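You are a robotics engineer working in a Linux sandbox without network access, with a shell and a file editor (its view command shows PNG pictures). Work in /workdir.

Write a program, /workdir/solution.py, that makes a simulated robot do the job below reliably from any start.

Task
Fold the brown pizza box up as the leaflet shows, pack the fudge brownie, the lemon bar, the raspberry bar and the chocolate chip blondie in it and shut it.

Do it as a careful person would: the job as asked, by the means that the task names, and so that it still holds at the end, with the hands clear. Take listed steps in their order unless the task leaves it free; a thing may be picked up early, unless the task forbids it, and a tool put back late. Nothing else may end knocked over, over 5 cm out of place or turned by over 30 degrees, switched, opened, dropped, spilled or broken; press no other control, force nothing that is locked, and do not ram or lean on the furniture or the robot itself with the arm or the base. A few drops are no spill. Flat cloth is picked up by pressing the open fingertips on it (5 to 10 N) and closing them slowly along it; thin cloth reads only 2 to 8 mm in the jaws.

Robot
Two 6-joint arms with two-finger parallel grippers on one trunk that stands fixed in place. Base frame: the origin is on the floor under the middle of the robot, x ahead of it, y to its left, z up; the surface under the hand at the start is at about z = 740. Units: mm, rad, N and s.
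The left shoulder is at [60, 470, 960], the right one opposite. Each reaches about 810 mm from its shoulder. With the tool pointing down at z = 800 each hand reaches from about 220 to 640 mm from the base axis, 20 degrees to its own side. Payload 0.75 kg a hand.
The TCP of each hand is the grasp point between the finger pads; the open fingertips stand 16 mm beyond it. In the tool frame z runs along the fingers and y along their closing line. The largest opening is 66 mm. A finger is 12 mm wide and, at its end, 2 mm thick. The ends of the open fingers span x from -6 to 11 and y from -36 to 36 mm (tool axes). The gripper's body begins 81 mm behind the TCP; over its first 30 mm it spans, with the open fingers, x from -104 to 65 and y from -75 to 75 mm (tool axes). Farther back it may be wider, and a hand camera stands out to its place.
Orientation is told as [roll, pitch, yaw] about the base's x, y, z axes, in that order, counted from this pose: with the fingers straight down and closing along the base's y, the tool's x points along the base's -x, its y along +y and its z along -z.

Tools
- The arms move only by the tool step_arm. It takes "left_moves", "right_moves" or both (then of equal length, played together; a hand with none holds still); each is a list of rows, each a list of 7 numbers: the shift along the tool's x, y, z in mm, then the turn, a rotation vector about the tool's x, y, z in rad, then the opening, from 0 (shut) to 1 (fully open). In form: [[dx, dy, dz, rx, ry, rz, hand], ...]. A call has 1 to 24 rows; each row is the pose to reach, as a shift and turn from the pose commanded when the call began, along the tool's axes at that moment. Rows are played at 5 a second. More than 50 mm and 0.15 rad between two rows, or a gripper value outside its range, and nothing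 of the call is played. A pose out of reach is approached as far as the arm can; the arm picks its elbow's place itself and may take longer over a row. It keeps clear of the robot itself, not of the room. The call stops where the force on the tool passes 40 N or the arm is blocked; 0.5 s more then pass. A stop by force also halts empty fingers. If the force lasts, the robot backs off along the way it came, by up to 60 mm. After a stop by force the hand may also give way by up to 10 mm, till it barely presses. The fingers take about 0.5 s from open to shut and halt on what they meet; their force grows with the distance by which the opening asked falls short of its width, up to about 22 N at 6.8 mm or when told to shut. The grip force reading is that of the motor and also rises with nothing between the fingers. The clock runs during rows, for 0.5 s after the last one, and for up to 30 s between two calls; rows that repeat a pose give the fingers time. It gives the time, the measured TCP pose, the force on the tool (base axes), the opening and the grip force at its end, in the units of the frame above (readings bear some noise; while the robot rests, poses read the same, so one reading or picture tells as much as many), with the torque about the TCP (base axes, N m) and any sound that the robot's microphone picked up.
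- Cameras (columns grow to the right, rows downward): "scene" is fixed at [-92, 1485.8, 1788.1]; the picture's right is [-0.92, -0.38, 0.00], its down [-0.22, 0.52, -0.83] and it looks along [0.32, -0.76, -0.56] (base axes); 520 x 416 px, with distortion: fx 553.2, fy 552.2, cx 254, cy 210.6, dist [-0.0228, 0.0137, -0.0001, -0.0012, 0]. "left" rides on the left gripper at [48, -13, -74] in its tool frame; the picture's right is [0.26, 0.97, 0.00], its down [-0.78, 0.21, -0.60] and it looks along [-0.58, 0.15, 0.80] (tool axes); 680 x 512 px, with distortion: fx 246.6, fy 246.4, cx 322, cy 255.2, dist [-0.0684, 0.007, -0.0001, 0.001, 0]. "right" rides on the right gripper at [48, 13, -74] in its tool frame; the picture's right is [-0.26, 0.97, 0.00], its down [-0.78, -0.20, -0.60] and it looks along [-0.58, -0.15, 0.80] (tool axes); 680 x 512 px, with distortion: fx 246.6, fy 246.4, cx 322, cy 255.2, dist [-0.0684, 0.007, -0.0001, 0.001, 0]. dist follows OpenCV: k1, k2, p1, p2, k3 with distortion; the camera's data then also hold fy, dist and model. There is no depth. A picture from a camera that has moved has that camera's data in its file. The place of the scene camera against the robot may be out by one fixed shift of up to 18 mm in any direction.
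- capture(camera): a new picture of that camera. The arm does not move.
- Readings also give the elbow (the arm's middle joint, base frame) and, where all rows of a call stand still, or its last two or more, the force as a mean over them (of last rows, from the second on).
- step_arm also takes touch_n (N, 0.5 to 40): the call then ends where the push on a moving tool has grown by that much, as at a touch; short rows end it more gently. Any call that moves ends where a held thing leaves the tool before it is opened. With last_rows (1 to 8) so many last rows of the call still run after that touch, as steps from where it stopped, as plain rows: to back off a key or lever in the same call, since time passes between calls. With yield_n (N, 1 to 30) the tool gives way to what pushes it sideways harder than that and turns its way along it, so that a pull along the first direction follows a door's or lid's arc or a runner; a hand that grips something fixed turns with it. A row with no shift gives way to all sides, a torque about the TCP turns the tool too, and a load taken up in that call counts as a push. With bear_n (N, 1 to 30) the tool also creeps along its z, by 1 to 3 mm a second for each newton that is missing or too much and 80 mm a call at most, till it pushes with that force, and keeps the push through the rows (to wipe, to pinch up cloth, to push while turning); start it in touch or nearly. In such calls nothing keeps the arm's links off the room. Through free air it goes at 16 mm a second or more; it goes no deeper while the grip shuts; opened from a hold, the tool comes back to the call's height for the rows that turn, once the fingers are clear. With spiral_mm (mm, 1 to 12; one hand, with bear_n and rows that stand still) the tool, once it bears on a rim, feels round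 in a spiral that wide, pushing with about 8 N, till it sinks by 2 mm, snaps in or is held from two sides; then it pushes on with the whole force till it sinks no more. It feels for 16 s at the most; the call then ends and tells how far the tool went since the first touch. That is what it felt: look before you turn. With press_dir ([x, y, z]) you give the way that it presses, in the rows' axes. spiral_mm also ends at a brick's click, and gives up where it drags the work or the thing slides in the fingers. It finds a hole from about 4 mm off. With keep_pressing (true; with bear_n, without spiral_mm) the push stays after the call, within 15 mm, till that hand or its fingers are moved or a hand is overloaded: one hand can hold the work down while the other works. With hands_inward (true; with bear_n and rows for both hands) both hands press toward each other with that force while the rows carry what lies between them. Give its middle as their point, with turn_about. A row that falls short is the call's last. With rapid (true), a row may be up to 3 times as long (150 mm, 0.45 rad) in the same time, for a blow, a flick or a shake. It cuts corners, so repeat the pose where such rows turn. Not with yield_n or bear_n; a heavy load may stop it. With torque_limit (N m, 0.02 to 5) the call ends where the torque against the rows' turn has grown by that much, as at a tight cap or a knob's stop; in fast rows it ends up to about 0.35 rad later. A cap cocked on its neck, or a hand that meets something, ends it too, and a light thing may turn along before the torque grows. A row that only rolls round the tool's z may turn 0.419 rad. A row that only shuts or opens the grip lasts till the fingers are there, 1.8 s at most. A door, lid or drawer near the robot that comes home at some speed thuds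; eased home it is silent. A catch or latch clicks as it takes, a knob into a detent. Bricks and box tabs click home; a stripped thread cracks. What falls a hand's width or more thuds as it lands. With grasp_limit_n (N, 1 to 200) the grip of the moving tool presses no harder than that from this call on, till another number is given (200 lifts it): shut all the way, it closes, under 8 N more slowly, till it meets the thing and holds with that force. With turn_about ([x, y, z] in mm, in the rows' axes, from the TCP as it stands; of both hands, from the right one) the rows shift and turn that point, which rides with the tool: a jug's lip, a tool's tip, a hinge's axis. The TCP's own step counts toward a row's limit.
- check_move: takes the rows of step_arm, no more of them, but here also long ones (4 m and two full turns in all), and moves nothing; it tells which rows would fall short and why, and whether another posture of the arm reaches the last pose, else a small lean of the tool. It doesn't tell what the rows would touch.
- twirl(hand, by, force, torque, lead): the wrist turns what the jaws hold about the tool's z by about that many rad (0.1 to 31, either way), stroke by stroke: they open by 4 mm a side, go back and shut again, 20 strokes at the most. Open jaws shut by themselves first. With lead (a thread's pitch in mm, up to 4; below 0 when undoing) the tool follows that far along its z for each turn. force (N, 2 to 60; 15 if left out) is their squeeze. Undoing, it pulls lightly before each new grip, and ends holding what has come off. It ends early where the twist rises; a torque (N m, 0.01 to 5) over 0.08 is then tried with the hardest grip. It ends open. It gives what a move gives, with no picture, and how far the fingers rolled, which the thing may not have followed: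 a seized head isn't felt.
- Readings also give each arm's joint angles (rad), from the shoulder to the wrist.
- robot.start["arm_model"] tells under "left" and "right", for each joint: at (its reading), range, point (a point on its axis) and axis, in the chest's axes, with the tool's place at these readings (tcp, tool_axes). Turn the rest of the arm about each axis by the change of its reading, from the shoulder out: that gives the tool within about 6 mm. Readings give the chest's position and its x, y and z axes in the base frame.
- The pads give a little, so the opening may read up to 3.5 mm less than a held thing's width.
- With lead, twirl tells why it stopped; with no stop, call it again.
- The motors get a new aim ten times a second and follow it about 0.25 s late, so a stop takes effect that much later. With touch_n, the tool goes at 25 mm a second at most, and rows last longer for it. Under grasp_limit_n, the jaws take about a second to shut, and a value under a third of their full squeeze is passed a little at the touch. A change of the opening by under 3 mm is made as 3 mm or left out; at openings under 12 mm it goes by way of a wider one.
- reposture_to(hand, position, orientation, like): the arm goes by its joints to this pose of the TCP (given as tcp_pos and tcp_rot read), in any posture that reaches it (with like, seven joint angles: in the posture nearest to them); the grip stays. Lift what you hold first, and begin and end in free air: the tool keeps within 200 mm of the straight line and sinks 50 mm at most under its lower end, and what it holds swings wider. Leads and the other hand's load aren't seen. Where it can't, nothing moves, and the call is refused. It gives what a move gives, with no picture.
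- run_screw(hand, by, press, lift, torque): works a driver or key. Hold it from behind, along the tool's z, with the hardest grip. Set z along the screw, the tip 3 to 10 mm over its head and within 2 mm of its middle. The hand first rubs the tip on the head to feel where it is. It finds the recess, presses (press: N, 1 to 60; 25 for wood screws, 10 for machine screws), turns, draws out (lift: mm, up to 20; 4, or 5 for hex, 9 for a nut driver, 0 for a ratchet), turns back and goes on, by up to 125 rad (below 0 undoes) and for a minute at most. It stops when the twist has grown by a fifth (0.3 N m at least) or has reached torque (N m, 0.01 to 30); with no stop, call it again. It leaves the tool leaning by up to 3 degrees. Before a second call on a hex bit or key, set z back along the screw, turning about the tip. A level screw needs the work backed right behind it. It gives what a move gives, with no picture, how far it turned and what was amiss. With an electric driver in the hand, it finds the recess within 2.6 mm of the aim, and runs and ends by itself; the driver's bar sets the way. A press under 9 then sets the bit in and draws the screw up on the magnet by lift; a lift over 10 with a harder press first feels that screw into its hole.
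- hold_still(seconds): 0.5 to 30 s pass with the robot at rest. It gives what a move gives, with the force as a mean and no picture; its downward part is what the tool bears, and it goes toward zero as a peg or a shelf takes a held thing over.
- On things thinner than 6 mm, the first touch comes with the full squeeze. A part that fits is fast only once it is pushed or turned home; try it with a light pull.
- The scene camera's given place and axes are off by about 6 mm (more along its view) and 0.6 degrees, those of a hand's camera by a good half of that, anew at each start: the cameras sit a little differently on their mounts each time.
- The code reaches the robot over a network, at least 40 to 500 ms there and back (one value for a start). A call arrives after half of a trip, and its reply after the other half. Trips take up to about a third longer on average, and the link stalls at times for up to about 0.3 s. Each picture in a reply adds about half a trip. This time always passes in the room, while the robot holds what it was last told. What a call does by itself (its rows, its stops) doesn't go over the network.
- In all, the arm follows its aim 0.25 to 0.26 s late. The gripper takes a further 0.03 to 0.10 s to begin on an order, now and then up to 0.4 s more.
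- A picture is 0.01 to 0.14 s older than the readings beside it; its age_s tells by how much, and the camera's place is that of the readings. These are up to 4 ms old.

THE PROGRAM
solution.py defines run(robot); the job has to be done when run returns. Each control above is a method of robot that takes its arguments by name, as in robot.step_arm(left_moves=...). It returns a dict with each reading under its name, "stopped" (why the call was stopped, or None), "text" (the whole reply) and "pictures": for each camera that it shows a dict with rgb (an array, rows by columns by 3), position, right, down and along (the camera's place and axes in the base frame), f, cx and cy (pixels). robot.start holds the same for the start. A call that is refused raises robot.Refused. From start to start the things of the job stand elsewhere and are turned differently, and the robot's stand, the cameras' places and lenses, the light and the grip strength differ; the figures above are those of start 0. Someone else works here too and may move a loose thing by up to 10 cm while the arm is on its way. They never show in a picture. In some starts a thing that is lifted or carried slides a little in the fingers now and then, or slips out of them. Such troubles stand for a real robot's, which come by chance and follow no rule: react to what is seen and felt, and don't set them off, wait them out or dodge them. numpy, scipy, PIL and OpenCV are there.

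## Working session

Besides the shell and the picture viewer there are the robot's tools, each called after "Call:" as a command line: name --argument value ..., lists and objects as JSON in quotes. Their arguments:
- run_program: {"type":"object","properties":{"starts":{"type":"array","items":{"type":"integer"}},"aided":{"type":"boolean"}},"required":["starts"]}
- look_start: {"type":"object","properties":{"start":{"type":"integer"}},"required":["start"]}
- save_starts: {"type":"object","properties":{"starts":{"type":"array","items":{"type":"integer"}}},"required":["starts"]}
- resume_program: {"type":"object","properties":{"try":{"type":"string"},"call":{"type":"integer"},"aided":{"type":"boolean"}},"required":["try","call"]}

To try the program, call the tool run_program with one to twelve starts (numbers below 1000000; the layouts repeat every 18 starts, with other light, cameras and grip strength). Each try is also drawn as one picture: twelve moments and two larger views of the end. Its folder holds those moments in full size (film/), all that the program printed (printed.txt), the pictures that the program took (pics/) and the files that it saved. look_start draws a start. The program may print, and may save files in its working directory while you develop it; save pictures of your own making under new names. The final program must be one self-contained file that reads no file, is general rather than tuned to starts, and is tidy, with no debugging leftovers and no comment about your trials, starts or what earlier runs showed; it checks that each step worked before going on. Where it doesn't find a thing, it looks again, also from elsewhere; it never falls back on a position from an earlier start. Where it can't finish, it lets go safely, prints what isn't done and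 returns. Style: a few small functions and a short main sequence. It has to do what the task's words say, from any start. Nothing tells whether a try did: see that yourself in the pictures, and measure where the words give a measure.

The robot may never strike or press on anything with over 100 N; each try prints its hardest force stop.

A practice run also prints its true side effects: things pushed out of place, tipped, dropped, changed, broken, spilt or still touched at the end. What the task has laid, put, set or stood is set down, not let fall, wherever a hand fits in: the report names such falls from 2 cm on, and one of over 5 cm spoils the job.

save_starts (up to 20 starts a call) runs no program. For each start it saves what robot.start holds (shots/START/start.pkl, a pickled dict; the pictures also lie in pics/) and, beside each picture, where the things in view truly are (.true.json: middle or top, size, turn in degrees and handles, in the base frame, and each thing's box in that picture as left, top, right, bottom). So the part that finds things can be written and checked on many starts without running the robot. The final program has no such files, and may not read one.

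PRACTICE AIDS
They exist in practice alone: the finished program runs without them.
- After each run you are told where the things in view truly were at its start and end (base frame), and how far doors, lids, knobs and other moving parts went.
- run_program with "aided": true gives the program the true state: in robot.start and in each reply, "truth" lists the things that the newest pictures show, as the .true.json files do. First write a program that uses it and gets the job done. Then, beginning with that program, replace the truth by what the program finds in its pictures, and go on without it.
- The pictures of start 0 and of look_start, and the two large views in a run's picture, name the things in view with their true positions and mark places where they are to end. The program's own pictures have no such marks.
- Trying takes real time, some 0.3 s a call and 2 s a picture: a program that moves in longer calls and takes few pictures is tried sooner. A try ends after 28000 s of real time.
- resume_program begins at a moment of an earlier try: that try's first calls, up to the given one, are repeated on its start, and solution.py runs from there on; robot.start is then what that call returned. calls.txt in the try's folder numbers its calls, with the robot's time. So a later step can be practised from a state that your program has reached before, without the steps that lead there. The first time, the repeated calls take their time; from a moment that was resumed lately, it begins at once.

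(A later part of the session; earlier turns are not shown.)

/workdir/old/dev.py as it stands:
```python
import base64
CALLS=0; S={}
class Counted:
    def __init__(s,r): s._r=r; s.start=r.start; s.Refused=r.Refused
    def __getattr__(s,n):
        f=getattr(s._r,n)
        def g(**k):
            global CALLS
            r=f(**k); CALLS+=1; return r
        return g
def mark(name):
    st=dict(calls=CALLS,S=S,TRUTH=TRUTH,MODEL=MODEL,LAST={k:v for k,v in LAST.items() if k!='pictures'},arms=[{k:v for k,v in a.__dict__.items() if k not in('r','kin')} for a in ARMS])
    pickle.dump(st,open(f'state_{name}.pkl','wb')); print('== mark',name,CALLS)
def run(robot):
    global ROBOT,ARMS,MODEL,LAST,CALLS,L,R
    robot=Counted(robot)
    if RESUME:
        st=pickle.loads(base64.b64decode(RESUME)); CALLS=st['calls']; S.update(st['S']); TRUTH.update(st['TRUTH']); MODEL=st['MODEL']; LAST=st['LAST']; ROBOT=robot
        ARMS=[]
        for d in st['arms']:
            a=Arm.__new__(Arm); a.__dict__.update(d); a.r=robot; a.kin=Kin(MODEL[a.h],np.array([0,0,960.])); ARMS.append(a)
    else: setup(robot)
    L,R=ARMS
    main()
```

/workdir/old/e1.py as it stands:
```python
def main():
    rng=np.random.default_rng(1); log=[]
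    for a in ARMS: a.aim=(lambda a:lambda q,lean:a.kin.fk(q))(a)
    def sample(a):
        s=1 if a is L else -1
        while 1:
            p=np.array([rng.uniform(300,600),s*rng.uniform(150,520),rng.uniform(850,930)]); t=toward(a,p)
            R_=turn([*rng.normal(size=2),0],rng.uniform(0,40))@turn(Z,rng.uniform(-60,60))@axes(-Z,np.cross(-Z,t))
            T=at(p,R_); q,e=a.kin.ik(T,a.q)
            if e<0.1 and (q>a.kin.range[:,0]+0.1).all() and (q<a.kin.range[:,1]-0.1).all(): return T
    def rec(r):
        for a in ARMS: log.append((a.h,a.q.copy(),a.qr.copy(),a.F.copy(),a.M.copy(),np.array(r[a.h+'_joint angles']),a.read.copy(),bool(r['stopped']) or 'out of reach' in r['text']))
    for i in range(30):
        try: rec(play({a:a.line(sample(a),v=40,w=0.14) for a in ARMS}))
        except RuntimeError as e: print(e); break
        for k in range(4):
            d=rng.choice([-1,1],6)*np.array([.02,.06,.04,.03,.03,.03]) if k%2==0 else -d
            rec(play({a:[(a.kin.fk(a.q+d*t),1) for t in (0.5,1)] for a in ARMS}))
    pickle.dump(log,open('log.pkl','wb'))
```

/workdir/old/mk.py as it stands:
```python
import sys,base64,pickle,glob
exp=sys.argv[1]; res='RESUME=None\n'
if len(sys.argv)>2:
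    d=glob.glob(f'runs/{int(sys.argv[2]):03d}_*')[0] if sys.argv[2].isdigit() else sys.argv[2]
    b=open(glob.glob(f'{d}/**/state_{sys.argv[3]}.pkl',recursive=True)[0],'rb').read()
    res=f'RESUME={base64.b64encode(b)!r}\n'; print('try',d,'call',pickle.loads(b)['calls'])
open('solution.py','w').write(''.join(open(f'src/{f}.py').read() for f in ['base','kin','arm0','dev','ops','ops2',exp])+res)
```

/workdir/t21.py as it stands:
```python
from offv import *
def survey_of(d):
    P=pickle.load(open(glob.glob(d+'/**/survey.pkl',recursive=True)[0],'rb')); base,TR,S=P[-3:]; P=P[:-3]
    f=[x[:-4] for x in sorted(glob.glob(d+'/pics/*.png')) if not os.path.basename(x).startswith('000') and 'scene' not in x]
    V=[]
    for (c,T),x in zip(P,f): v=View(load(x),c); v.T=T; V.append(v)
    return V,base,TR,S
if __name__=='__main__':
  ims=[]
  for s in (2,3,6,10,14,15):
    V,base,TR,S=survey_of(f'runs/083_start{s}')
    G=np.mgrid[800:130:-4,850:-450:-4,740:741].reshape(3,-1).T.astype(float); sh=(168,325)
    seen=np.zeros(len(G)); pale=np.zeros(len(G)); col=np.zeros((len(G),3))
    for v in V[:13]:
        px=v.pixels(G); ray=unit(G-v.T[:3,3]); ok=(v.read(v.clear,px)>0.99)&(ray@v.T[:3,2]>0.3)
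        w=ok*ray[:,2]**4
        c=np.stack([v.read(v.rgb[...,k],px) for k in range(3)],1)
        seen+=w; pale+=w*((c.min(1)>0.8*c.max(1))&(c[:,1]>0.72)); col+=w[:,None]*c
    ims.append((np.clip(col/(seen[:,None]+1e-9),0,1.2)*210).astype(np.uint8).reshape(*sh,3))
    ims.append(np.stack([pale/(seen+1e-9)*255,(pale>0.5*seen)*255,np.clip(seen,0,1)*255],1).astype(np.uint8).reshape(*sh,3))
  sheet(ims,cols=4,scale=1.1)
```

Call:
resume_program --try "runs/102_start12" --call 709 --aided true

```text
start 12: the program ran to its end; ended at 1914 s after 453 calls; force stops 1, the hardest at 44 N; side effects: shoe basket was pushed out of place; picture: runs/105_start12/film.png
truly, at the start (base frame, mm): brown pizza box middle [507.0, 284.0, 741.0], turned -3.0 degrees; fudge brownie middle [387.0, -63.0, 754.0], turned -112.0 degrees; brown pizza box inside top [507.0, 286.0, 743.0], turned -3.0 degrees; lemon bar middle [355.0, -132.0, 754.0], turned -114.0 degrees; raspberry bar middle [486.0, -110.0, 754.0], turned -116.0 degrees; chocolate chip blondie middle [455.0, -178.0, 754.0], turned -118.0 degrees; small baking sheet middle [421.0, -121.0, 746.0], turned -115.0 degrees; brown pizza box left side middle [389.0, 291.0, 741.0], turned to 0.0 degrees (shut 90.0, open 0.0); brown pizza box left front ear middle [382.0, 168.0, 741.0], turned to -0.0 degrees (shut 90.0, open 0.0); air vent middle [410.0, -295.0, 751.0], turned -90.0 degrees; brown pizza box front wall middle [499.0, 161.0, 741.0], turned to -0.0 degrees (shut 90.0, open 0.0); brown pizza box wall top middle [498.0, 131.0, 741.0], turned to -0.0 degrees (shut 90.0, open 0.0); brown pizza box left back ear middle [396.0, 413.0, 741.0], turned to 0.0 degrees (shut 90.0, open 0.0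); brown pizza box inner wall middle [496.0, 102.0, 741.0], turned to -0.0 degrees (shut 90.0, open 0.0); brown pizza box back wall middle [514.0, 407.0, 741.0], turned to -0.0 degrees (shut 90.0, open 0.0); handle ring middle [325.0, -350.0, 757.0], turned -90.0 degrees
truly, at the end (base frame, mm): brown pizza box middle [404.0, 207.0, 741.0], turned 10.0 degrees; fudge brownie middle [448.0, 178.0, 753.0], turned -170.0 degrees; brown pizza box inside top [404.0, 209.0, 743.0], turned 10.0 degrees; lemon bar middle [419.0, 23.0, 750.0], turned -70.0 degrees; raspberry bar middle [486.0, -110.0, 754.0], turned -116.0 degrees; chocolate chip blondie middle [455.0, -178.0, 754.0], turned -118.0 degrees; brown pizza box wall top middle [426.0, 80.0, 787.0], turned to 34.4 degrees (shut 90.0, open 0.0); brown pizza box inner wall middle [422.0, 106.0, 794.0], turned to 84.6 degrees (shut 90.0, open 0.0); brown pizza box front wall middle [423.0, 96.0, 763.0], turned to 52.6 degrees (shut 90.0, open 0.0); brown pizza box left front ear middle [360.0, 104.0, 767.0], turned to 88.6 degrees (shut 90.0, open 0.0); small baking sheet middle [421.0, -121.0, 746.0], turned -115.0 degrees; brown pizza box left side middle [315.0, 191.0, 768.0], turned to 91.9 degrees (shut 90.0, open 0.0); brown pizza box right side middle [494.0, 223.0, 768.0], turned to 90.4 degrees (shut 90.0, open 0.0); bottle collar middle [500.0, -295.0, 752.0], turned -90.0 degrees; travel cap middle [585.0, -310.0, 761.0], turned -90.0 degrees; air vent middle [410.0, -295.0, 751.0], turned -90.0 degrees
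truly, parts that move: brown pizza box left side turns from 90 (shut) to 0 (open) degrees: 0 at the start, 0 to 154.2 on the way, 91.9 at the end; brown pizza box left front ear turns from 90 (shut) to 0 (open) degrees: -0 at the start, -57 to 140.2 on the way, 88.6 at the end; brown pizza box front wall turns from 90 (shut) to 0 (open) degrees: -0 at the start, -0.1 to 93 on the way, 52.6 at the end; brown pizza box wall top turns from 90 (shut) to 0 (open) degrees: -0 at the start, -0 to 68.5 on the way, 34.4 at the end; brown pizza box left back ear turns from 90 (shut) to 0 (open) degrees: 0 at the start, -57.1 to 143.4 on the way, 84.1 at the end; brown pizza box inner wall turns from 90 (shut) to 0 (open) degrees: -0 at the start, -0 to 140.1 on the way, 84.6 at the end; brown pizza box back wall turns from 90 (shut) to 0 (open) degrees: -0 at the start, -2.6 to 0.7 on the way, 0 at the end; brown pizza box left lid wing turns from 90 (shut) to 0 (open) degrees: 0 at the start, 0 to 0.9 on the way, 0.9 at the end
5,158 0.88/0.83 e3,-1,0 z754) grip[g37 F4 ] carry[g37 F-2 ] carry[g37 F0 ] carry[g37 F1 ] carry[g37 F5 ] fud(423,20,22 0.67/0.84 e-1,-2,2 z750) grip[g37 F4 ] carry[g37 F-2 ] carry[g37 F-1 ] carry[g37 F1 ] carry[g37 F8 ]
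1037 1748s  [413 207] 10 sh0.70 err [ 2.8 -0.5] 0.5 fr90(53) to90(34) in90(85)
1037 1748s  [413 207] 10 sh0.70 err [ 2.8 -0.5] 0.5 fr90(53) to90(34) in90(85)
     lem(364,-133,156 0.76/0.67 e4,-1,-0 z754) ras(495,-111,156 0.81/0.62 e4,-1,2 z754) chi(463,-179,153 0.87/0.85 e3,-1,1 z754)
1052 1767s  [413 207] 10 sh0.70 err [ 2.7 -0.5] 0.5 fr90(53) to90(34) in90(85)
1052 1767s  [413 207] 10 sh0.70 err [ 2.7 -0.5] 0.5 fr90(53) to90(34) in90(85)
   R grip lemon bar 0.1 335.5 20
   spot [428.  24. 742.] 20 1.1
     lem(363,-135,156 0.77/0.64 e3,-3,-0 z754) ras(495,-113,158 0.77/0.62 e4,-3,4 z754) chi(464,-180,153 0.86/0.83 e4,-2,1 z754) lem(363,-133,156 0.69/0.72 e3,-1,-0 z754) grip[g41 F0 ] carry[g41 F-2 ] carry[g41 F2 ] carry[g41 F-1 ] carry[g41 F3 ]
1085 1820s  [413 207] 10 sh0.72 err [ 2.8 -0.1] 0.5 fr90(53) to90(34) in90(85)
1085 1820s  [413 207] 10 sh0.72 err [ 2.8 -0.1] 0.5 fr90(53) to90(34) in90(85)
     lem(428,24,18 0.67/0.67 e3,1,-2 z750) ras(496,-112,158 0.78/0.59 e5,-2,4 z754) chi(464,-180,153 0.87/0.83 e4,-2,1 z754)
1100 1838s  [413 207] 10 sh0.71 err [ 2.8 -0.4] 0.5 fr90(53) to90(34) in90(85)
1100 1838s  [413 207] 10 sh0.71 err [ 2.8 -0.4] 0.5 fr90(53) to90(34) in90(85)
     lem(426,22,18 0.67/0.65 e1,-1,-2 z750) ras(495,-113,156 0.79/0.62 e4,-3,2 z754) chi(463,-180,153 0.86/0.84 e3,-2,1 z754)
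1112 1852s  [413 208] 10 sh0.56 err [2.3 0.5] 0.4 fr90(53) to90(34) in90(85)
     lem(426,23,18 0.68/0.67 e1,-0,-2 z750) ras(495,-113,158 0.77/0.62 e4,-3,4 z754) chi(463,-180,150 0.80/0.81 e3,-2,-2 z754)
1131 1875s  [413 207] 10 sh0.70 err [ 2.3 -0.6] 0.5 fr90(53) to90(34) in90(85)
1131 1875s  [413 207] 10 sh0.70 err [ 2.3 -0.6] 0.5 fr90(53) to90(34) in90(85)
     ras(495,-112,153 0.80/0.61 e4,-2,-1 z754) chi(463,-179,153 0.86/0.84 e3,-1,1 z754)
1146 1893s  [413 207] 10 sh0.73 err [ 2.6 -0.5] 0.5 fr90(53) to90(34) in90(85)
1146 1893s  [413 207] 10 sh0.73 err [ 2.6 -0.5] 0.5 fr90(53) to90(34) in90(85)
     lem(426,23,18 0.69/0.65 e1,-0,-2 z750) ras(495,-113,158 0.77/0.62 e4,-3,4 z754) chi(464,-180,153 0.86/0.84 e4,-2,1 z754)
1158 1907s  [418 176] 10 sh0.55 err [  7.7 -30.9] 0.3 fr90(53) to90(34) in90(85)
     lem(428,24,18 0.65/0.66 e3,1,-2 z750) ras(496,-112,158 0.77/0.59 e5,-2,4 z754) chi(464,-180,150 0.86/0.83 e4,-2,-2 z754)
TROUBLE rounds
```

```bash
cd /workdir; grep -E "^-[0-9]" runs/105_start12/printed.txt | cut -c1-520; grep -vE "^-[0-9]" runs/105_start12/printed.txt | cut -c1-330 | sed -n '12,34p'
```

```text
-2 1 12 -28 -27 -26 -8 27 land[g61.0 F25 m35 o49.0,1.0 i3.0 w0.3] p[g57.6 F27 m31 o45.6,0.8 i2.9 w0.3] r0.0[g57.5 F28 m34 o45.7,3.0 i3.2 w2.7] r-2.2[g63.2 F27 m26 o50.3,1.5 i3.2 w1.2] p[g57.6 F33 m30 o44.9,0.6 i3.0 w1.2] r2.5[g57.3 F25 m40 o44.4,5.6 i3.1 w7.5] r6.0[g57.1 F27 m37 o43.7,9.5 i3.3 w12.3]
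-2 0 12 -32 -26 -24 -25 29 land[g61.2 F27 m37 o51.0,2.5 i4.4 w0.1] p[g55.3 F26 m31 o45.0,2.3 i4.3 w0.1] r2.5[g55.1 F25 m35 o44.8,6.8 i4.5 w5.5] r6.0[g54.7 F29 m36 o44.1,10.2 i4.5 w10.2]
-3 1 12 -28 -23 -24 land[g59.7 F27 m-26 o48.6,1.3 i4.4 w0.1] p[g56.6 F21 m6 o48.2,1.3 i4.0 w0.1] r-1.0[g53.9 F29 m32 o45.6,3.2 i4.2 w1.1] r-3.2[g62.6 F23 m-33 o51.8,1.5 i4.2 w1.2] p[g59.7 F25 m-13 o51.6,1.5 i4.2 w1.2] r2.5[g53.6 F31 m30 o45.5,7.1 i4.4 w5.5] r6.0[g53.4 F27 m30 o45.0,10.1 i4.2 w9.7]
-3 0 12 -28 -24 -25 land[g59.8 F26 m-24 o48.4,1.2 i4.3 w0.1] p[g53.6 F21 m9 o45.8,1.5 i4.2 w0.1] r2.5[g53.4 F30 m32 o45.6,6.6 i4.1 w6.7] r6.0[g53.0 F27 m31 o44.9,10.4 i4.3 w11.3]
-3.5 0 12 -30 -28 land[g60.4 F22 m-27 o48.5,1.2 i4.9 w0.1] p[g55.8 F18 m-9 o48.1,1.5 i4.3 w0.1] r2.5[g53.6 F33 m30 o46.2,6.4 i4.1 w6.5] r6.0[g53.4 F29 m30 o45.6,10.0 i4.3 w10.9]
-2.5 0 12 -31 -25 -24 -27 land[g60.2 F26 m19 o48.6,1.1 i3.8 w0.1] p[g56.8 F24 m32 o45.6,1.4 i3.9 w0.2] r2.5[g56.4 F26 m36 o45.2,6.2 i3.9 w6.5] r6.0[g56.3 F26 m36 o44.7,10.0 i4.1 w11.0]
-2.5 1 17 -32 -30 -29 -29 land[g65.5 F23 m5 o49.7,1.1 i4.0 w0.1] p[g61.5 F29 m19 o46.0,1.1 i3.9 w0.1] r-0.5[g60.9 F27 m37 o45.5,2.9 i3.8 w2.5] r-2.7[g65.6 F22 m14 o49.2,1.4 i4.1 w1.2] p[g64.6 F32 m20 o48.9,1.2 i4.0 w1.2] r2.5[g50.8 F30 m29 o35.3,5.9 i4.0 w1.2] r6.0[g38.1 F26 m28 o23.1,7.5 i4.1 w1.2]
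-3.5 1 17 -36 -29 land[g65.1 F24 m-29 o48.6,1.1 i5.4 w1.3] p[g55.4 F16 m-11 o48.2,1.5 i4.2 w1.3] r-1.5[g52.4 F26 m29 o45.4,2.9 i4.2 w2.4] r-3.7[g66.0 F24 m-38 o52.1,1.4 i4.5 w1.3] p[g60.0 F23 m-32 o52.0,1.4 i4.3 w1.3] r2.5[g46.9 F30 m23 o39.8,6.3 i4.1 w1.2] r6.0[g32.5 F33 m19 o25.1,7.3 i4.0 w1.2]
-2.5 1 6 -26 -25 -25 -5 land[g55.3 F27 m33 o50.4,1.2 i3.6 w1.2] p[g50.3 F25 m34 o45.6,1.6 i3.8 w1.2] r-0.5[g50.3 F31 m31 o45.7,3.1 i3.6 w3.4] r-2.7[g58.0 F24 m23 o52.1,1.7 i3.9 w1.1] p[g50.5 F35 m29 o44.5,1.2 i3.8 w1.1] r2.5[g50.2 F23 m32 o44.3,6.3 i3.9 w7.6] r6.0[g50.0 F22 m36 o43.6,9.1 i3.9 w11.2]
-3.5 1 6 -29 -27 land[g54.6 F26 m-25 o50.3,0.9 i4.1 w0.1] p[g48.6 F21 m5 o47.4,1.1 i3.7 w0.1] r-1.5[g47.4 F26 m28 o46.4,2.5 i3.7 w1.8] r-3.7[g57.0 F24 m-12 o52.5,1.3 i4.0 w1.4] p[g53.4 F23 m-31 o52.3,1.4 i4.2 w1.4] r2.5[g47.3 F28 m26 o47.7,6.4 i3.9 w4.9] r6.0[g47.1 F28 m23 o46.7,9.4 i4.0 w8.5]
876 1515s  [428 130] 33 sh0.79 err [ 1.3 -0.4] -0.3 fr90(53) to90(34) in90(84) le92 lbe86 rbe85(82)
898 1543s  [423 122] 35 sh0.74 err [ 2.2 -1.6] -0.2 fr90(53) to90(34) in90(84) le90 lbe86 rbe85(82)
922 1572s  [429 111] 36 sh0.75 err [ 5.9 -9.1] -0.7 fr90(53) to90(34) in90(84) le89(92) lbe82 rbe77(82)
   plan 0.8 231.3 [440. 140.] 10 -1
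944 1607s  [442  98] 40 sh0.65 err [ 17.9 -19. ] 0.9 fr90(53) to90(34) in90(84) le91 lbe70(84) rbe66(82)
     wall<12,48,-28,0>[g2 F-0 ]
955 1623s  [437 168] 11 sh0.83 err [0.6 1.7] -0.3 fr90(53) to90(34) in90(84) le92 lbe77(84) rbe69(82)
   plan 0.1 2.1 [440. 150.] 10 -1
958 1626s  [437 165] 11 sh0.79 err [ 1.2 -1. ] -0.3 fr90(53) to90(34) in90(84) le92 lbe84 rbe71(82)
     wall<5,-14,0,0>[g2 F1 ]
969 1640s  [443 151] 11 sh0.84 err [ 1.6 -1. ] 0.3 fr90(53) to90(34) in90(84) le92 lbe88(84) rbe81
   spot [444.  44. 740.] 20 0.3
   plan 0.5 63.4 [410. 210.] 11 -1
972 1645s  [443 152] 11 sh0.84 err [1.3 0.2] 0.1 fr90(53) to90(34) in90(84) le92 lbe85 rbe83
     wall<-31,55,-1,0>[g2 F-2 ]
983 1660s  [411 207] 10 sh0.79 err [0.9 0.3] -0.1 fr90(53) to90(34) in90(84) le90 lbe85 rbe82
995 1675s  [412 210] 10 sh0.56 err [1.9 2.8] 0.4 fr90(53) to90(34) in90(84)
   R grip fudge brownie 0.1 337.0 20
   spot [428.  24. 742.] 20 2.6
     fud(395,-66,157 0.86/0.77 e3,-2,-1 z754) lem(364,-134,162 0.79/0.64 e4,-2,6 z754) ras(495,-113,156 0.77/0.61 e4,-3,2 z754) chi(463,-180,150 0.82/0.82 e3,-2,-2 z754) fud(395,-65,158 0.88/0.83 e3,-1,0 z754) grip[g37 F4 ] carry[g37 F-2 ] carry[g37 F0 ] carry[g37 F1 ] carry[g37 F5 ] fud(423,20,22 0.67/0.84 e-1,-2,2 z750) grip[g
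1037 1748s  [413 207] 10 sh0.70 err [ 2.8 -0.5] 0.5 fr90(53) to90(34) in90(85)
1037 1748s  [413 207] 10 sh0.70 err [ 2.8 -0.5] 0.5 fr90(53) to90(34) in90(85)
     lem(364,-133,156 0.76/0.67 e4,-1,-0 z754) ras(495,-111,156 0.81/0.62 e4,-1,2 z754) chi(463,-179,153 0.87/0.85 e3,-1,1 z754)
```

```bash
cd /workdir && cat t24.py t25.py offv.py | head -90; ls runs/105_start12/pics | tail -70 | grep png | tr '\n' ' '; ls runs/105_start12/look_1* | tr '\n' ' '
```

```text
from offv import *
for d in sys.argv[1:]:
    for n in looks(d):
        V,b,after,true,tb=look_of(d,n)
        if (b.spread>6).sum()==0: continue
        if d[5:8]=='084':
            for k,nm in enumerate(BLANK.names):
                if b.spread[k]==8 and 'ear' in nm: b.spread[k]=15
                if nm=='front' and b.spread[k]>6: b.angles[k]=0; b.spread[k]=0.2
        op=b.spread>6; t=time.time(); ok=b.locate(V,24,8); e=b.angles-true
        print(n,'' if ok else 'LOST',f'{time.time()-t:.1f}s',*[f'{BLANK.names[k]}:{b.angles[k]:.0f}({true[k]:.0f})' for k in np.flatnonzero(op&(abs(e)>3))],end=' | ')
    print()
from t21 import *
def bar_seen(name, middle, yaw, rough, share):
    t = TR.get(name); p = xf(S['gauge'], middle)
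    print(f"{name.split()[-2][:3]}({rough:.2f}/{share:.2f}" + (f" e{p[0] - t['centre'][0]:.0f},{p[1] - t['centre'][1]:.0f},{(yaw - t['yaw']) % 180 - 90:.0f})" if t else ')'),end=' ')
import offv; offv.bar_seen=bar_seen
for s in (2,3,6,10,14,15):
    V,base,TR,S=survey_of(f'runs/083_start{s}')
    for views in (V[13:],V[13:14],V[:13]):
        t0=time.time(); print(s,len(views),end=' ')
        for n in BARS:
            if not find_bar(views,n,(200,-420),(780,420)): print('NO',n[:4],end=' ')
        print(f'{time.time()-t0:.1f}s')
import pickle,glob,json,time,sys,os
from PIL import Image
for f in ('geo','blank','view','arm','box','survey','room','hands','front','lid','bars'):
    if os.path.exists(f'/workdir/src/{f}.py'): exec(open(f'/workdir/src/{f}.py').read())
np.set_printoptions(precision=1,suppress=True,linewidth=220)
from tools import load,sheet
def draw(v,frames,angles,scale=1.5,reach=3):
    im=cv2.resize(np.clip(v.rgb*210,0,255).astype(np.uint8),None,fx=scale,fy=scale,interpolation=cv2.INTER_CUBIC)
    i,p,n,o,off,top=v.matches(frames,angles,np.ones(len(BLANK.owner),bool),reach)
    for u,oo,t in zip(v.pixels(p),o,top):
        c=(255,0,0) if t<0.25 else (0,200,0) if oo else (0,80,255)
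        cv2.circle(im,tuple((((u+0.5)*scale-0.5)*8).round().astype(int)),12,c,-1,cv2.LINE_AA,3)
    return im
class Fake:
    def __init__(s,n): s.start=pickle.load(open(f'/workdir/shots/{n}/start.pkl','rb'))
def arms(n=0):
    r=Fake(n); L,R=Arm(r,'left'),Arm(r,'right'); L.other,R.other=R,L; return L,R
HAND=np.array([(0,36,16),(0,-36,16),(0,75,-81),(0,-75,-81),(65,0,-70),(-125,30,-105),(-125,-30,-105),(-125,0,-150),(45,0,-200),(-45,0,-200),(0,45,-200),(0,-45,-200)],float)
def look_of(d,n):
    P=pickle.load(open(glob.glob(f'{d}/**/look_{n:04d}.pkl',recursive=True)[0],'rb'))
    k=sum('capture' in l for l in open(d+'/calls.txt') if l.split() and l.split()[0].strip(':.').isdigit() and int(l.split()[0].strip(':.'))>n)
    f=[x[:-4] for x in sorted(glob.glob(d+'/pics/*.png'),key=lambda x:int(os.path.basename(x).split('_')[0]))]; f=f[:len(f)-k][-len(P['T']):]
    V=[]
    for (c,T),x in zip(P['T'],f): assert x.endswith(c),(x,c); v=View(load(x),c); v.T=T; V.append(v)
    b=Box(); b.base,b.angles,b.spread=P['before']; b.angles=b.angles.copy(); b.spread=b.spread.copy()
    tb,ta=P['truth']; true=np.array([ta.get(k,np.nan) for k in BLANK.names])
    return V,b,P['after'],true,(inv(P['gauge'])@on_table(*tb['centre'][:2],tb['yaw']) if tb else None)
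def looks(d): return sorted(int(x[-8:-4]) for x in glob.glob(f'{d}/**/look_*.pkl',recursive=True))
1204_right.png 1207_left.png 1210_left.png 1212_left.png 1213_right.png 1216_right.png 1219_right.png 1222_left.png 1225_left.png 1228_left.png 768_right.png 770_left.png 771_right.png 782_left.png 783_right.png 785_left.png 786_right.png 810_left.png 811_right.png 832_left.png 833_right.png 855_left.png 856_right.png 874_left.png 875_right.png 893_left.png 894_right.png 913_left.png 914_right.png 937_left.png 938_right.png 960_left.png 961_right.png 984_left.png 985_right.png runs/105_start12/look_1037.pkl runs/105_start12/look_1052.pkl runs/105_start12/look_1085.pkl runs/105_start12/look_1100.pkl runs/105_start12/look_1112.pkl runs/105_start12/look_1131.pkl runs/105_start12/look_1146.pkl runs/105_start12/look_1158.pkl 
```

```bash
cd /workdir; wc -l src/*.py; cat mk.py; ls runs | tail -8; cat src/e1.py
```

```text
  224 src/arm.py
  180 src/bars.py
   91 src/blank.py
  112 src/box.py
   65 src/dev.py
   14 src/e1.py
   38 src/e2.py
  102 src/front.py
   88 src/geo.py
  286 src/hands.py
  165 src/lid.py
   72 src/room.py
   61 src/survey.py
   97 src/view.py
 1595 total
import sys,base64,pickle,glob,os
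PARTS=['geo','blank','view','arm','box','survey','room','hands','front','lid','bars','job']
src=''.join(open(f'src/{f}.py').read() for f in PARTS if os.path.exists(f'src/{f}.py'))
if sys.argv[1]=='final':
    open('solution.py','w').write(open('src/head.py').read()+''.join(l for l in src.splitlines(True) if not l.rstrip().endswith('#D')).rstrip()+'\n'); sys.exit()
res='RESUME=None\n'
if len(sys.argv)>2:
    d=glob.glob(f'runs/{int(sys.argv[2]):03d}_*')[0] if sys.argv[2].isdigit() else glob.glob('runs/'+sys.argv[2]+'*')[0]
    b=open(glob.glob(f'{d}/**/state_{sys.argv[3]}.pkl',recursive=True)[0],'rb').read()
    res=f'RESUME={base64.b64encode(b)!r}\n'; print('try',d,'call',pickle.loads(b)['calls'])
open('solution.py','w').write(src+open('src/dev.py').read()+open(f'src/{sys.argv[1]}.py').read()+res)
098_start3
099_start12
100_start12
101_start12
102_start12
103_start12
104_start12
105_start12
def main():
    views=survey((L,R),box); gauge(box); box.room=Room(views,box); pickle.dump([(v.camera,v.T) for v in views]+[box.base,TRUTH,S],open('survey.pkl','wb'))
    watch(R,box); mark('s')
    fold_sides(L,box); mark('sides')
    for sy in (-1,1):
        for sx in SIDES: fold_ear(L,box,sx,sy)
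    mark('ears')
    crease(L,box,'inner',52.3,84,146); mark('inner')
    crease(L,box,'front',60,46,94); mark('front')
    lock_front(L,R,box); mark('lock')
    fold_lid_flaps(L,box); mark('flaps')
    raise_lid(L,R,box); mark('lid')
    pack_bars(L,R,box); mark('packed')
    close_box(L,R,box); mark('shut')
```

```bash
cd /workdir; cat src/geo.py src/blank.py src/arm.py
```

```text
import cv2
import numpy as np
from numpy.linalg import inv, norm
from scipy.ndimage import map_coordinates
from scipy.optimize import least_squares
from scipy.spatial.transform import Rotation as Rot

# ---------------------------------------------------------------- geometry (mm and degrees)
X, Y, Z = np.eye(3)
DOWN = np.diag([-1., 1, -1])
TIP = 16.0


def sin(degrees):
    return np.sin(np.radians(degrees))


def cos(degrees):
    return np.cos(np.radians(degrees))


def unit(v):
    v = np.asarray(v, float)
    return v / norm(v, axis=-1, keepdims=True)


def heading(v):
    return np.degrees(np.arctan2(v[1], v[0]))


def pose(p=(0, 0, 0), R=np.eye(3)):
    T = np.eye(4)
    T[:3, :3], T[:3, 3] = R, p
    return T


def turn(axis, degrees):
    return Rot.from_rotvec(np.radians(degrees) * unit(axis)).as_matrix()


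def rotvec(R):
    return Rot.from_matrix(R).as_rotvec()


def nudged(v):
    """The pose of a small shift (mm) and turn (degrees)."""
    return pose(v[:3], Rot.from_rotvec(np.radians(v[3:])).as_matrix())


def axes(z, y):
    z = unit(z)
    y = unit(y - z * (z @ y))
    return np.c_[np.cross(y, z), y, z]


def at(p, R, local=(0, 0, TIP)):
    """The pose with these axes whose point `local` lies at p."""
    return pose(np.array(p, float) - R @ local, R)


def between(A, B, t):
    swing = Rot.from_rotvec(rotvec(A[:3, :3].T @ B[:3, :3]) * t).as_matrix()
    return pose(A[:3, 3] + (B[:3, 3] - A[:3, 3]) * t, A[:3, :3] @ swing)


def xf(T, points):
    return np.asarray(points, float) @ T[:3, :3].T + T[:3, 3]


def nearest_rotation(M):
    u, _, vt = np.linalg.svd(M)
    return u @ vt


def offset(T):
    """The shift (mm) and turn (degrees) of a pose."""
    return np.r_[T[:3, 3], np.degrees(rotvec(T[:3, :3]))]


def leaning(tilt, toward, spin=0):
    """Tool axes with the fingers tilted toward a heading; with no spin the camera is underneath."""
    return turn(Z, toward) @ turn(Y, -tilt) @ turn(Z, spin) @ DOWN


class Trouble(Exception):
    """A step could not be done."""


# ---------------------------------------------------------------- the blank
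# Its own frame: x toward the right wall, y toward the lid, z up from the table.
CARD = 2.7


def panel_list():
    """(name, parent, outline laid flat); outlines run anticlockwise and begin with their crease."""
    def mirrored(points, sx, sy=1):
        points = np.array(points, float) * [sx, sy]
        return points if sx * sy > 0 else np.roll(points[::-1], 2, 0)

    def strip(y0, half0, y1, half1):
        return np.sign(y1 - y0) * np.array([(-half0, 0), (half0, 0), (half1, 0), (-half1, 0)]) \
            + np.outer([y0, y0, y1, y1], [0, 1])

    wall = [(91.4, 93.3), (91.4, -93.3), (144.5, -93.3), (144.5, 93.3)]
    ear = [(94.8, 93.3), (142.7, 93.3), (142.7, 134), (133, 153.8), (94.8, 153.8)]
    wing = [(85.6, 326.6), (85.6, 156.6), (95.6, 157.8), (107.8, 167.8), (121, 185.6), (130.8, 205), (130.8, 305.6)]
    tab = [(66.5, -208.6), (33, -208.6), (34, -211.3), (65.5, -211.3)]
    panels = [('floor', None, strip(-96.5, 91.4, 96.7, 91.4)),
              ('front', 'floor', strip(-96.5, 93, -149.7, 93)),
              ('top', 'front', strip(-149.7, 91, -156.3, 90)),
              ('inner', 'top', strip(-156.3, 88.9, -208.6, 85.3)),
              ('back', 'floor', strip(96.7, 91.4, 149.7, 91.4)),
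              ('lid', 'back', strip(149.7, 85.6, 331.8, 85.6)),
              ('flap', 'lid', strip(331.8, 82, 377.6, 70))]
    for side, sx in (('left', -1), ('right', 1)):
        panels += [(side, 'floor', mirrored(wall, sx)),
                   (side + ' front ear', side, mirrored(ear, sx, -1)),
                   (side + ' back ear', side, mirrored(ear, sx)),
                   (side + ' wing', 'lid', mirrored(wing, sx)),
                   (side + ' tab', 'inner', mirrored(tab, sx))]
    return panels


class Blank:
    """The panels as a tree of hinges, with points along their edges and on their faces."""

    def __init__(self):
        self.names, parents, self.outlines = zip(*panel_list())
        count = len(self.names)
        self.parent = [self.names.index(p) if p else -1 for p in parents]
        self.hinge = np.array([[*o[0], CARD / 2] for o in self.outlines])
        self.axis = np.array([unit([*(o[1] - o[0]), 0]) for o in self.outlines])
        self.moves = np.eye(count, dtype=bool)
        for i in range(1, count):
            self.moves[:, i] |= self.moves[:, self.parent[i]]
        self.sides = np.zeros((count, 3, 7))
        edges = []
        for i, outline in enumerate(self.outlines):
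            for k, (a, b) in enumerate(zip(outline, np.roll(outline, -1, 0))):
                along, steps = unit(b - a), int(norm(b - a) / 6)
                out = np.array([along[1], -along[0]])
                self.sides[i, :, k] = [*out, -out @ a]
                edges += [(i, *(a + (b - a) * (j + 0.5) / steps), CARD / 2, *out, 0) for j in range(steps)]
        edges = np.array(edges)
        self.owner, self.point, self.out = edges[:, 0].astype(int), edges[:, 1:4], edges[:, 4:]
        beside = self.flat_panel(self.point + 0.5 * self.out)
        self.crease = np.where(beside < 0, -1, np.maximum(beside, self.owner))
        grid = np.mgrid[-140:141:14, -203:378:14, 0:1].reshape(3, -1).T + CARD / 2 * Z
        owner = self.flat_panel(grid)
        self.face, self.face_owner = grid[owner >= 0], owner[owner >= 0]

    def within(self, xy):
        """Whether points (panel, point, 2) lie within their panel's outline."""
        return (xy @ self.sides[:, :2] + self.sides[:, 2:]).max(2) <= 0

    def flat_panel(self, points):
        inside = self.within(points[None, :, :2])
        return np.where(inside.any(0), inside.argmax(0), -1)

    def frames(self, base, angles):
        """Where each panel is, for the floor's pose and the creases' angles (degrees)."""
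        turns = Rot.from_rotvec(self.axis * np.radians(angles)[:, None]).as_matrix()
        frames = [base]
        for i in range(1, len(self.names)):
            frames.append(frames[self.parent[i]] @ pose(self.hinge[i] - turns[i] @ self.hinge[i], turns[i]))
        return np.array(frames)

    def hits(self, frames, eye, points):
        """How far along each ray from the eye (1 at its point) it meets each panel; inf where it misses."""
        origin = (eye - frames[:, None, :3, 3]) @ frames[:, :3, :3]
        rays = (points - eye) @ frames[:, :3, :3]
        far = (CARD / 2 - origin[..., 2]) / (rays[..., 2] + 1e-9)
        return np.where(self.within(origin[..., :2] + far[..., None] * rays[..., :2]) & (far > 0), far, np.inf)


def placed(frames, owner, points, shift=1):
    return np.einsum('nij,nj->ni', frames[owner, :3, :3], points) + shift * frames[owner, :3, 3]


# ---------------------------------------------------------------- the arms
JOINTS = [0, 1, 3, 4, 5, 6]
# Likely size of an arm's errors: base (6), joint zeros (6), link lengths (15), camera mount (6).
ARM_ERROR = np.r_[[3.8] * 3, [0.33] * 3, 0.45, 0.35, 0.25, 1.5, 1.6, 1.9, [0.4] * 15, [2.8] * 3, [0.25] * 3]


class Chain:
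    """An arm's kinematics, with given errors."""

    def __init__(self, model, chest, error=np.zeros(33)):
        base = pose(chest) @ nudged(error[:6])
        shifts = np.cumsum(np.r_[0, 0, 0, error[12:27]].reshape(6, 3), 0)
        self.axis = unit(np.array(model['axis'])[JOINTS]) @ base[:3, :3].T
        self.point = xf(base, np.array(model['point'])[JOINTS] + shifts)
        self.zero = np.array(model['at'])[JOINTS] - np.radians(error[6:12])
        self.limits = np.array(model['range'])[JOINTS].T
        self.home = base @ pose(model['tcp'] + shifts[-1], nearest_rotation(np.array(model['tool_axes']).T))
        self.camera_error = nudged(error[27:])

    def links(self, q):
        """The tool's pose, and each joint's axis with a point on it."""
        turns = Rot.from_rotvec(self.axis * (q - self.zero)[:, None]).as_matrix()
        R, t, lines = np.eye(3), np.zeros(3), []
        for axis, point, turned in zip(self.axis, self.point, turns):
            lines.append((R @ axis, R @ point + t))
            t, R = t + R @ (point - turned @ point), R @ turned
        return (pose(t, R) @ self.home, *np.swapaxes(lines, 0, 1))

    def tool(self, q):
        return self.links(q)[0]

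    def torques(self, q, force, point):
        """Joint torques (N m) to hold the arm up, and to exert a force at a point of the tool."""
        T, axis, on = self.links(q)
        masses = [(on[2], 2), (on[4], 5), (xf(T, -120 * Z), 6)]
        weight = sum((axis * np.cross(p - on, -9.81 * Z)).sum(1) * (np.arange(6) < n) for p, n in masses)
        return weight / 1000, (axis * np.cross(xf(T, point) - on, force)).sum(1) / 1000

    def solve(self, T, q):
        """The joint angles for a pose, starting from q; None if it is out of reach."""
        for _ in range(40):
            now, axis, on = self.links(q)
            miss = np.r_[T[:3, 3] - now[:3, 3], 200 * rotvec(T[:3, :3] @ now[:3, :3].T)]
            if norm(miss) < 0.02:
                break
            J = np.c_[np.cross(axis, now[:3, 3] - on), 200 * axis].T
            step = np.linalg.solve(J.T @ J + 4 * np.eye(6), J.T @ miss)
            q = np.clip(q + step * min(1, 0.4 / abs(step).max()), *self.limits)
        return q if norm(miss) < 0.5 else None


class Arm:
    """Moves one hand to true poses, leading the command by what friction, weight and load take."""

    def __init__(self, robot, hand):
        self.robot, self.hand, self.other, self.clicks = robot, hand, None, 0
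        self.model = robot.start['arm_model'][hand], robot.start['chest position']
        self.told = self.true = Chain(*self.model)
        self.mount = inv(self.told.home) @ camera_pose(robot.start['pictures'][hand])
        self.note(robot.start)
        self.q, self.lean, self.opening = self.q_read, np.zeros(6), self.gap
        self.force_asked, self.force_point, self.force_trim = np.zeros(3), np.zeros(3), 0
        self.command = self.aim()

    def note(self, reply):
        def read(name):
            return np.array(reply[f'{self.hand}_{name}'])

        self.reading = pose(read('tcp_pos'), Rot.from_euler('xyz', read('tcp_rot')).as_matrix() @ DOWN)
        joints = read('joint angles')[JOINTS]
        solved = self.told.solve(self.reading, joints)
        self.q_read = joints if solved is None else solved
        self.force, self.moment, self.gap = read('contact_force'), read('moment'), float(read('finger_gap'))
        self.clicks += reply.get('text', '').count('click')

    @property
    def T(self):
        return self.true.tool(self.q)

    def away(self, point):
        """The heading from the shoulder to a point."""
        return heading(point - self.true.point[1])

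    def strain(self, tips, pointing):
        """How awkward it is to have the fingertips there: too far out, too near in, or the wrist too straight."""
        wrist = tips - 216 * pointing - self.true.point[1]
        out = norm(wrist[:, :2], axis=1)
        slope = np.arctan2(wrist[:, 2], out) - np.arccos(np.minimum(norm(wrist, axis=1) / 606, 1))
        forearm = np.c_[wrist[:, :2] * (np.cos(slope) / out)[:, None], np.sin(slope)]
        bend = np.degrees(np.arccos(np.clip((forearm * pointing).sum(1), -1, 1)))
        far = np.hypot(out - 302, wrist[:, 2] - 47) - 268
        near = np.maximum(310 - norm((tips - self.true.point[1])[:, :2], axis=1), 280 - tips[:, 0])
        near = np.maximum(near, 270 - tips[:, 0] + 216 * pointing[:, 0] * (pointing[:, 2] > -0.6))
        return (np.array([far / 8, near / 10, (26 - bend) / 5]).clip(0) ** 2).sum(0)

    def aim(self):
        weight, load = self.told.torques(self.q, self.force_asked, self.force_point)
        friction = [3, 7.7, 5, 3.3, 4.5, 3.5] + abs(weight - load) * [0, 1.1, 0.7, 0, 0, 0]
        lead = [0, -2.2, -0.6, 0, 0, 0] - weight * [0, 2, 1.1, 10, 5.7, 0] + load * [5, 5.6, 3, 11, 7, 30]
        return self.told.tool(self.q + (lead + self.lean * friction) / 1000)

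    def line(self, T, opening=None, step=20):
        """A straight path from where the hand is, as (pose, opening in mm) for each row."""
        start, opening = self.T, self.opening if opening is None else opening
        move = offset(inv(start) @ T)
        rows = int(max(norm(move[:3]) / step, norm(move[3:]) / 7)) + 1
        return [(between(start, T, (i + 1) / rows), opening) for i in range(rows)]

    def commands(self, path):
        joints = [self.q]
        for T, _ in path:
            joints.append(self.true.solve(T, joints[-1]))
            if joints[-1] is None:
                raise Trouble(f'the {self.hand} hand cannot reach {T[:3, 3].round()}')
        commands, last = [], self.command
        for q, (_, opening) in zip(joints[1:], path):
            self.lean, self.q, self.opening = np.clip(self.lean + (q - self.q) / 0.002, -1, 1), q, opening
            aim = self.aim()
            move = offset(inv(last) @ aim)
            rows = int(max(norm(move[:3]) / 48, norm(move[3:]) / 8.3)) + 1
            commands += [(between(last, aim, (i + 1) / rows), opening) for i in range(rows)]
            last = aim
        return commands

    def rows(self, commands):
        moves = [(inv(self.command) @ T, opening) for T, opening in commands]
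        self.command = commands[-1][0]
        return [np.r_[T[:3, 3], rotvec(T[:3, :3]), np.clip(opening / 66, 0, 1)].tolist() for T, opening in moves]

    def follow(self, path, **options):
        return play({self: path}, **options)

    def go(self, T, opening=None, step=20, rest=0, **options):
        path = self.line(T, opening, step)
        return self.follow(path + path[-1:] * rest, **options)

    def load(self, force=(0, 0, 0), point=(0, 0, TIP)):
        """From the next move on, exert this force at this point of the tool."""
        self.force_asked, self.force_point = np.array(force, float), point
        self.force_trim *= any(force)

    def press(self, path, force, point=(0, 0, TIP), **options):
        """Follow a path while pushing; the downward push is trimmed by what is felt."""
        self.load(force + self.force_trim * Z, point)
        reply = self.follow(path, **options)
        if not reply['stopped']:
            self.force_trim += np.clip(0.7 * (force[2] + self.force[2]), -5, 5)
        return reply

    def posture(self, T):
        """The joint angles with the least twisted wrist for a pose; None if it is out of reach."""
        seeds = [np.array([np.radians(self.away(T[:3, 3])), 0.5, 1, roll, bend, -roll])
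                 for roll in (0, -1.2, 1.2) for bend in (0.8, -0.6)]
        found = [q for q in (self.true.solve(T, seed) for seed in [self.q] + seeds) if q is not None]
        return min(found, key=lambda q: abs(q[3]) + abs(q[5]) + 0.1 * abs(q - self.q).sum(), default=None)

    def travel(self, T, tries=3):
        """Go by the joints through free air; this also puts the robot's aim in step with ours."""
        q, before = self.posture(T), (self.lean, self.q, self.command)
        if q is None or not tries:
            raise Trouble(f'the {self.hand} hand cannot reach {T[:3, 3].round()}')
        self.load()
        self.lean, self.q = np.clip(self.lean + (q - self.q) / 0.002, -1, 1), q
        self.command = self.aim()
        angles = Rot.from_matrix(self.command[:3, :3] @ DOWN).as_euler('xyz')
        try:
            take_in([self], self.robot.reposture_to(hand=self.hand, position=self.command[:3, 3].tolist(),
                                                    orientation=angles.tolist(), like=np.insert(q, 2, 0).tolist()))
        except self.robot.Refused:
            print('   refused travel', self.hand, T[:3, 3])  #D
            self.lean, self.q, self.command = before
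            self.rise(35)
            self.travel(T, tries - 1)

    def drawn_in(self, T):
        """The pose, shifted level toward the shoulder if it is too far out for its height."""
        wrist = xf(T, -200 * Z) - self.true.point[1]
        spare = np.sqrt(592 ** 2 - wrist[2] ** 2) / norm(wrist[:2]) - 1
        return pose(min(spare, 0) * wrist * (1, 1, 0)) @ T

    def rise(self, height=75, opening=None, step=14):
        self.load()
        self.go(self.drawn_in(pose(height * Z) @ self.T), opening, step)

    def view(self):
        """A picture from this hand, placed by the arm's true kinematics."""
        view = View(self.robot.capture(camera=self.hand)['pictures'][self.hand], self.hand)
        told = pose(self.reading[:3, 3], view.T[:3, :3] @ self.mount[:3, :3].T)
        q = self.told.solve(told, self.q_read)
        view.q = self.q_read if q is None else q
        view.T = self.camera(self.true, view.q)
        return view

    def camera(self, chain, q):
        return chain.tool(q) @ self.mount @ chain.camera_error


def take_in(moved, reply):
    """Note a reply's readings; a stop leaves both arms aiming at where they are."""
    for arm in (moved[0], moved[0].other):
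        arm.note(reply)
        if reply['stopped']:
            arm.lean, arm.command = np.zeros(6), arm.reading
            arm.q = arm.q_read if arm in moved else arm.q
        elif f'{arm.hand} hand out of reach' in reply['text']:
            arm.q = arm.q_read
            arm.command = arm.aim()
    extras(reply)  #D


def play(paths, **options):
    """Play the arms' paths together, up to a stop."""
    commands = {arm: arm.commands(path) for arm, path in paths.items()}
    count = max(map(len, commands.values()))
    for first in range(0, count, 24):
        rows = {f'{arm.hand}_moves': arm.rows((list_ + list_[-1:] * count)[first:min(first + 24, count)])
                for arm, list_ in commands.items()}
        reply = next(iter(paths)).robot.step_arm(**rows, **options)
        take_in(list(paths), reply)
        if reply['stopped']:
            break
    return reply
```

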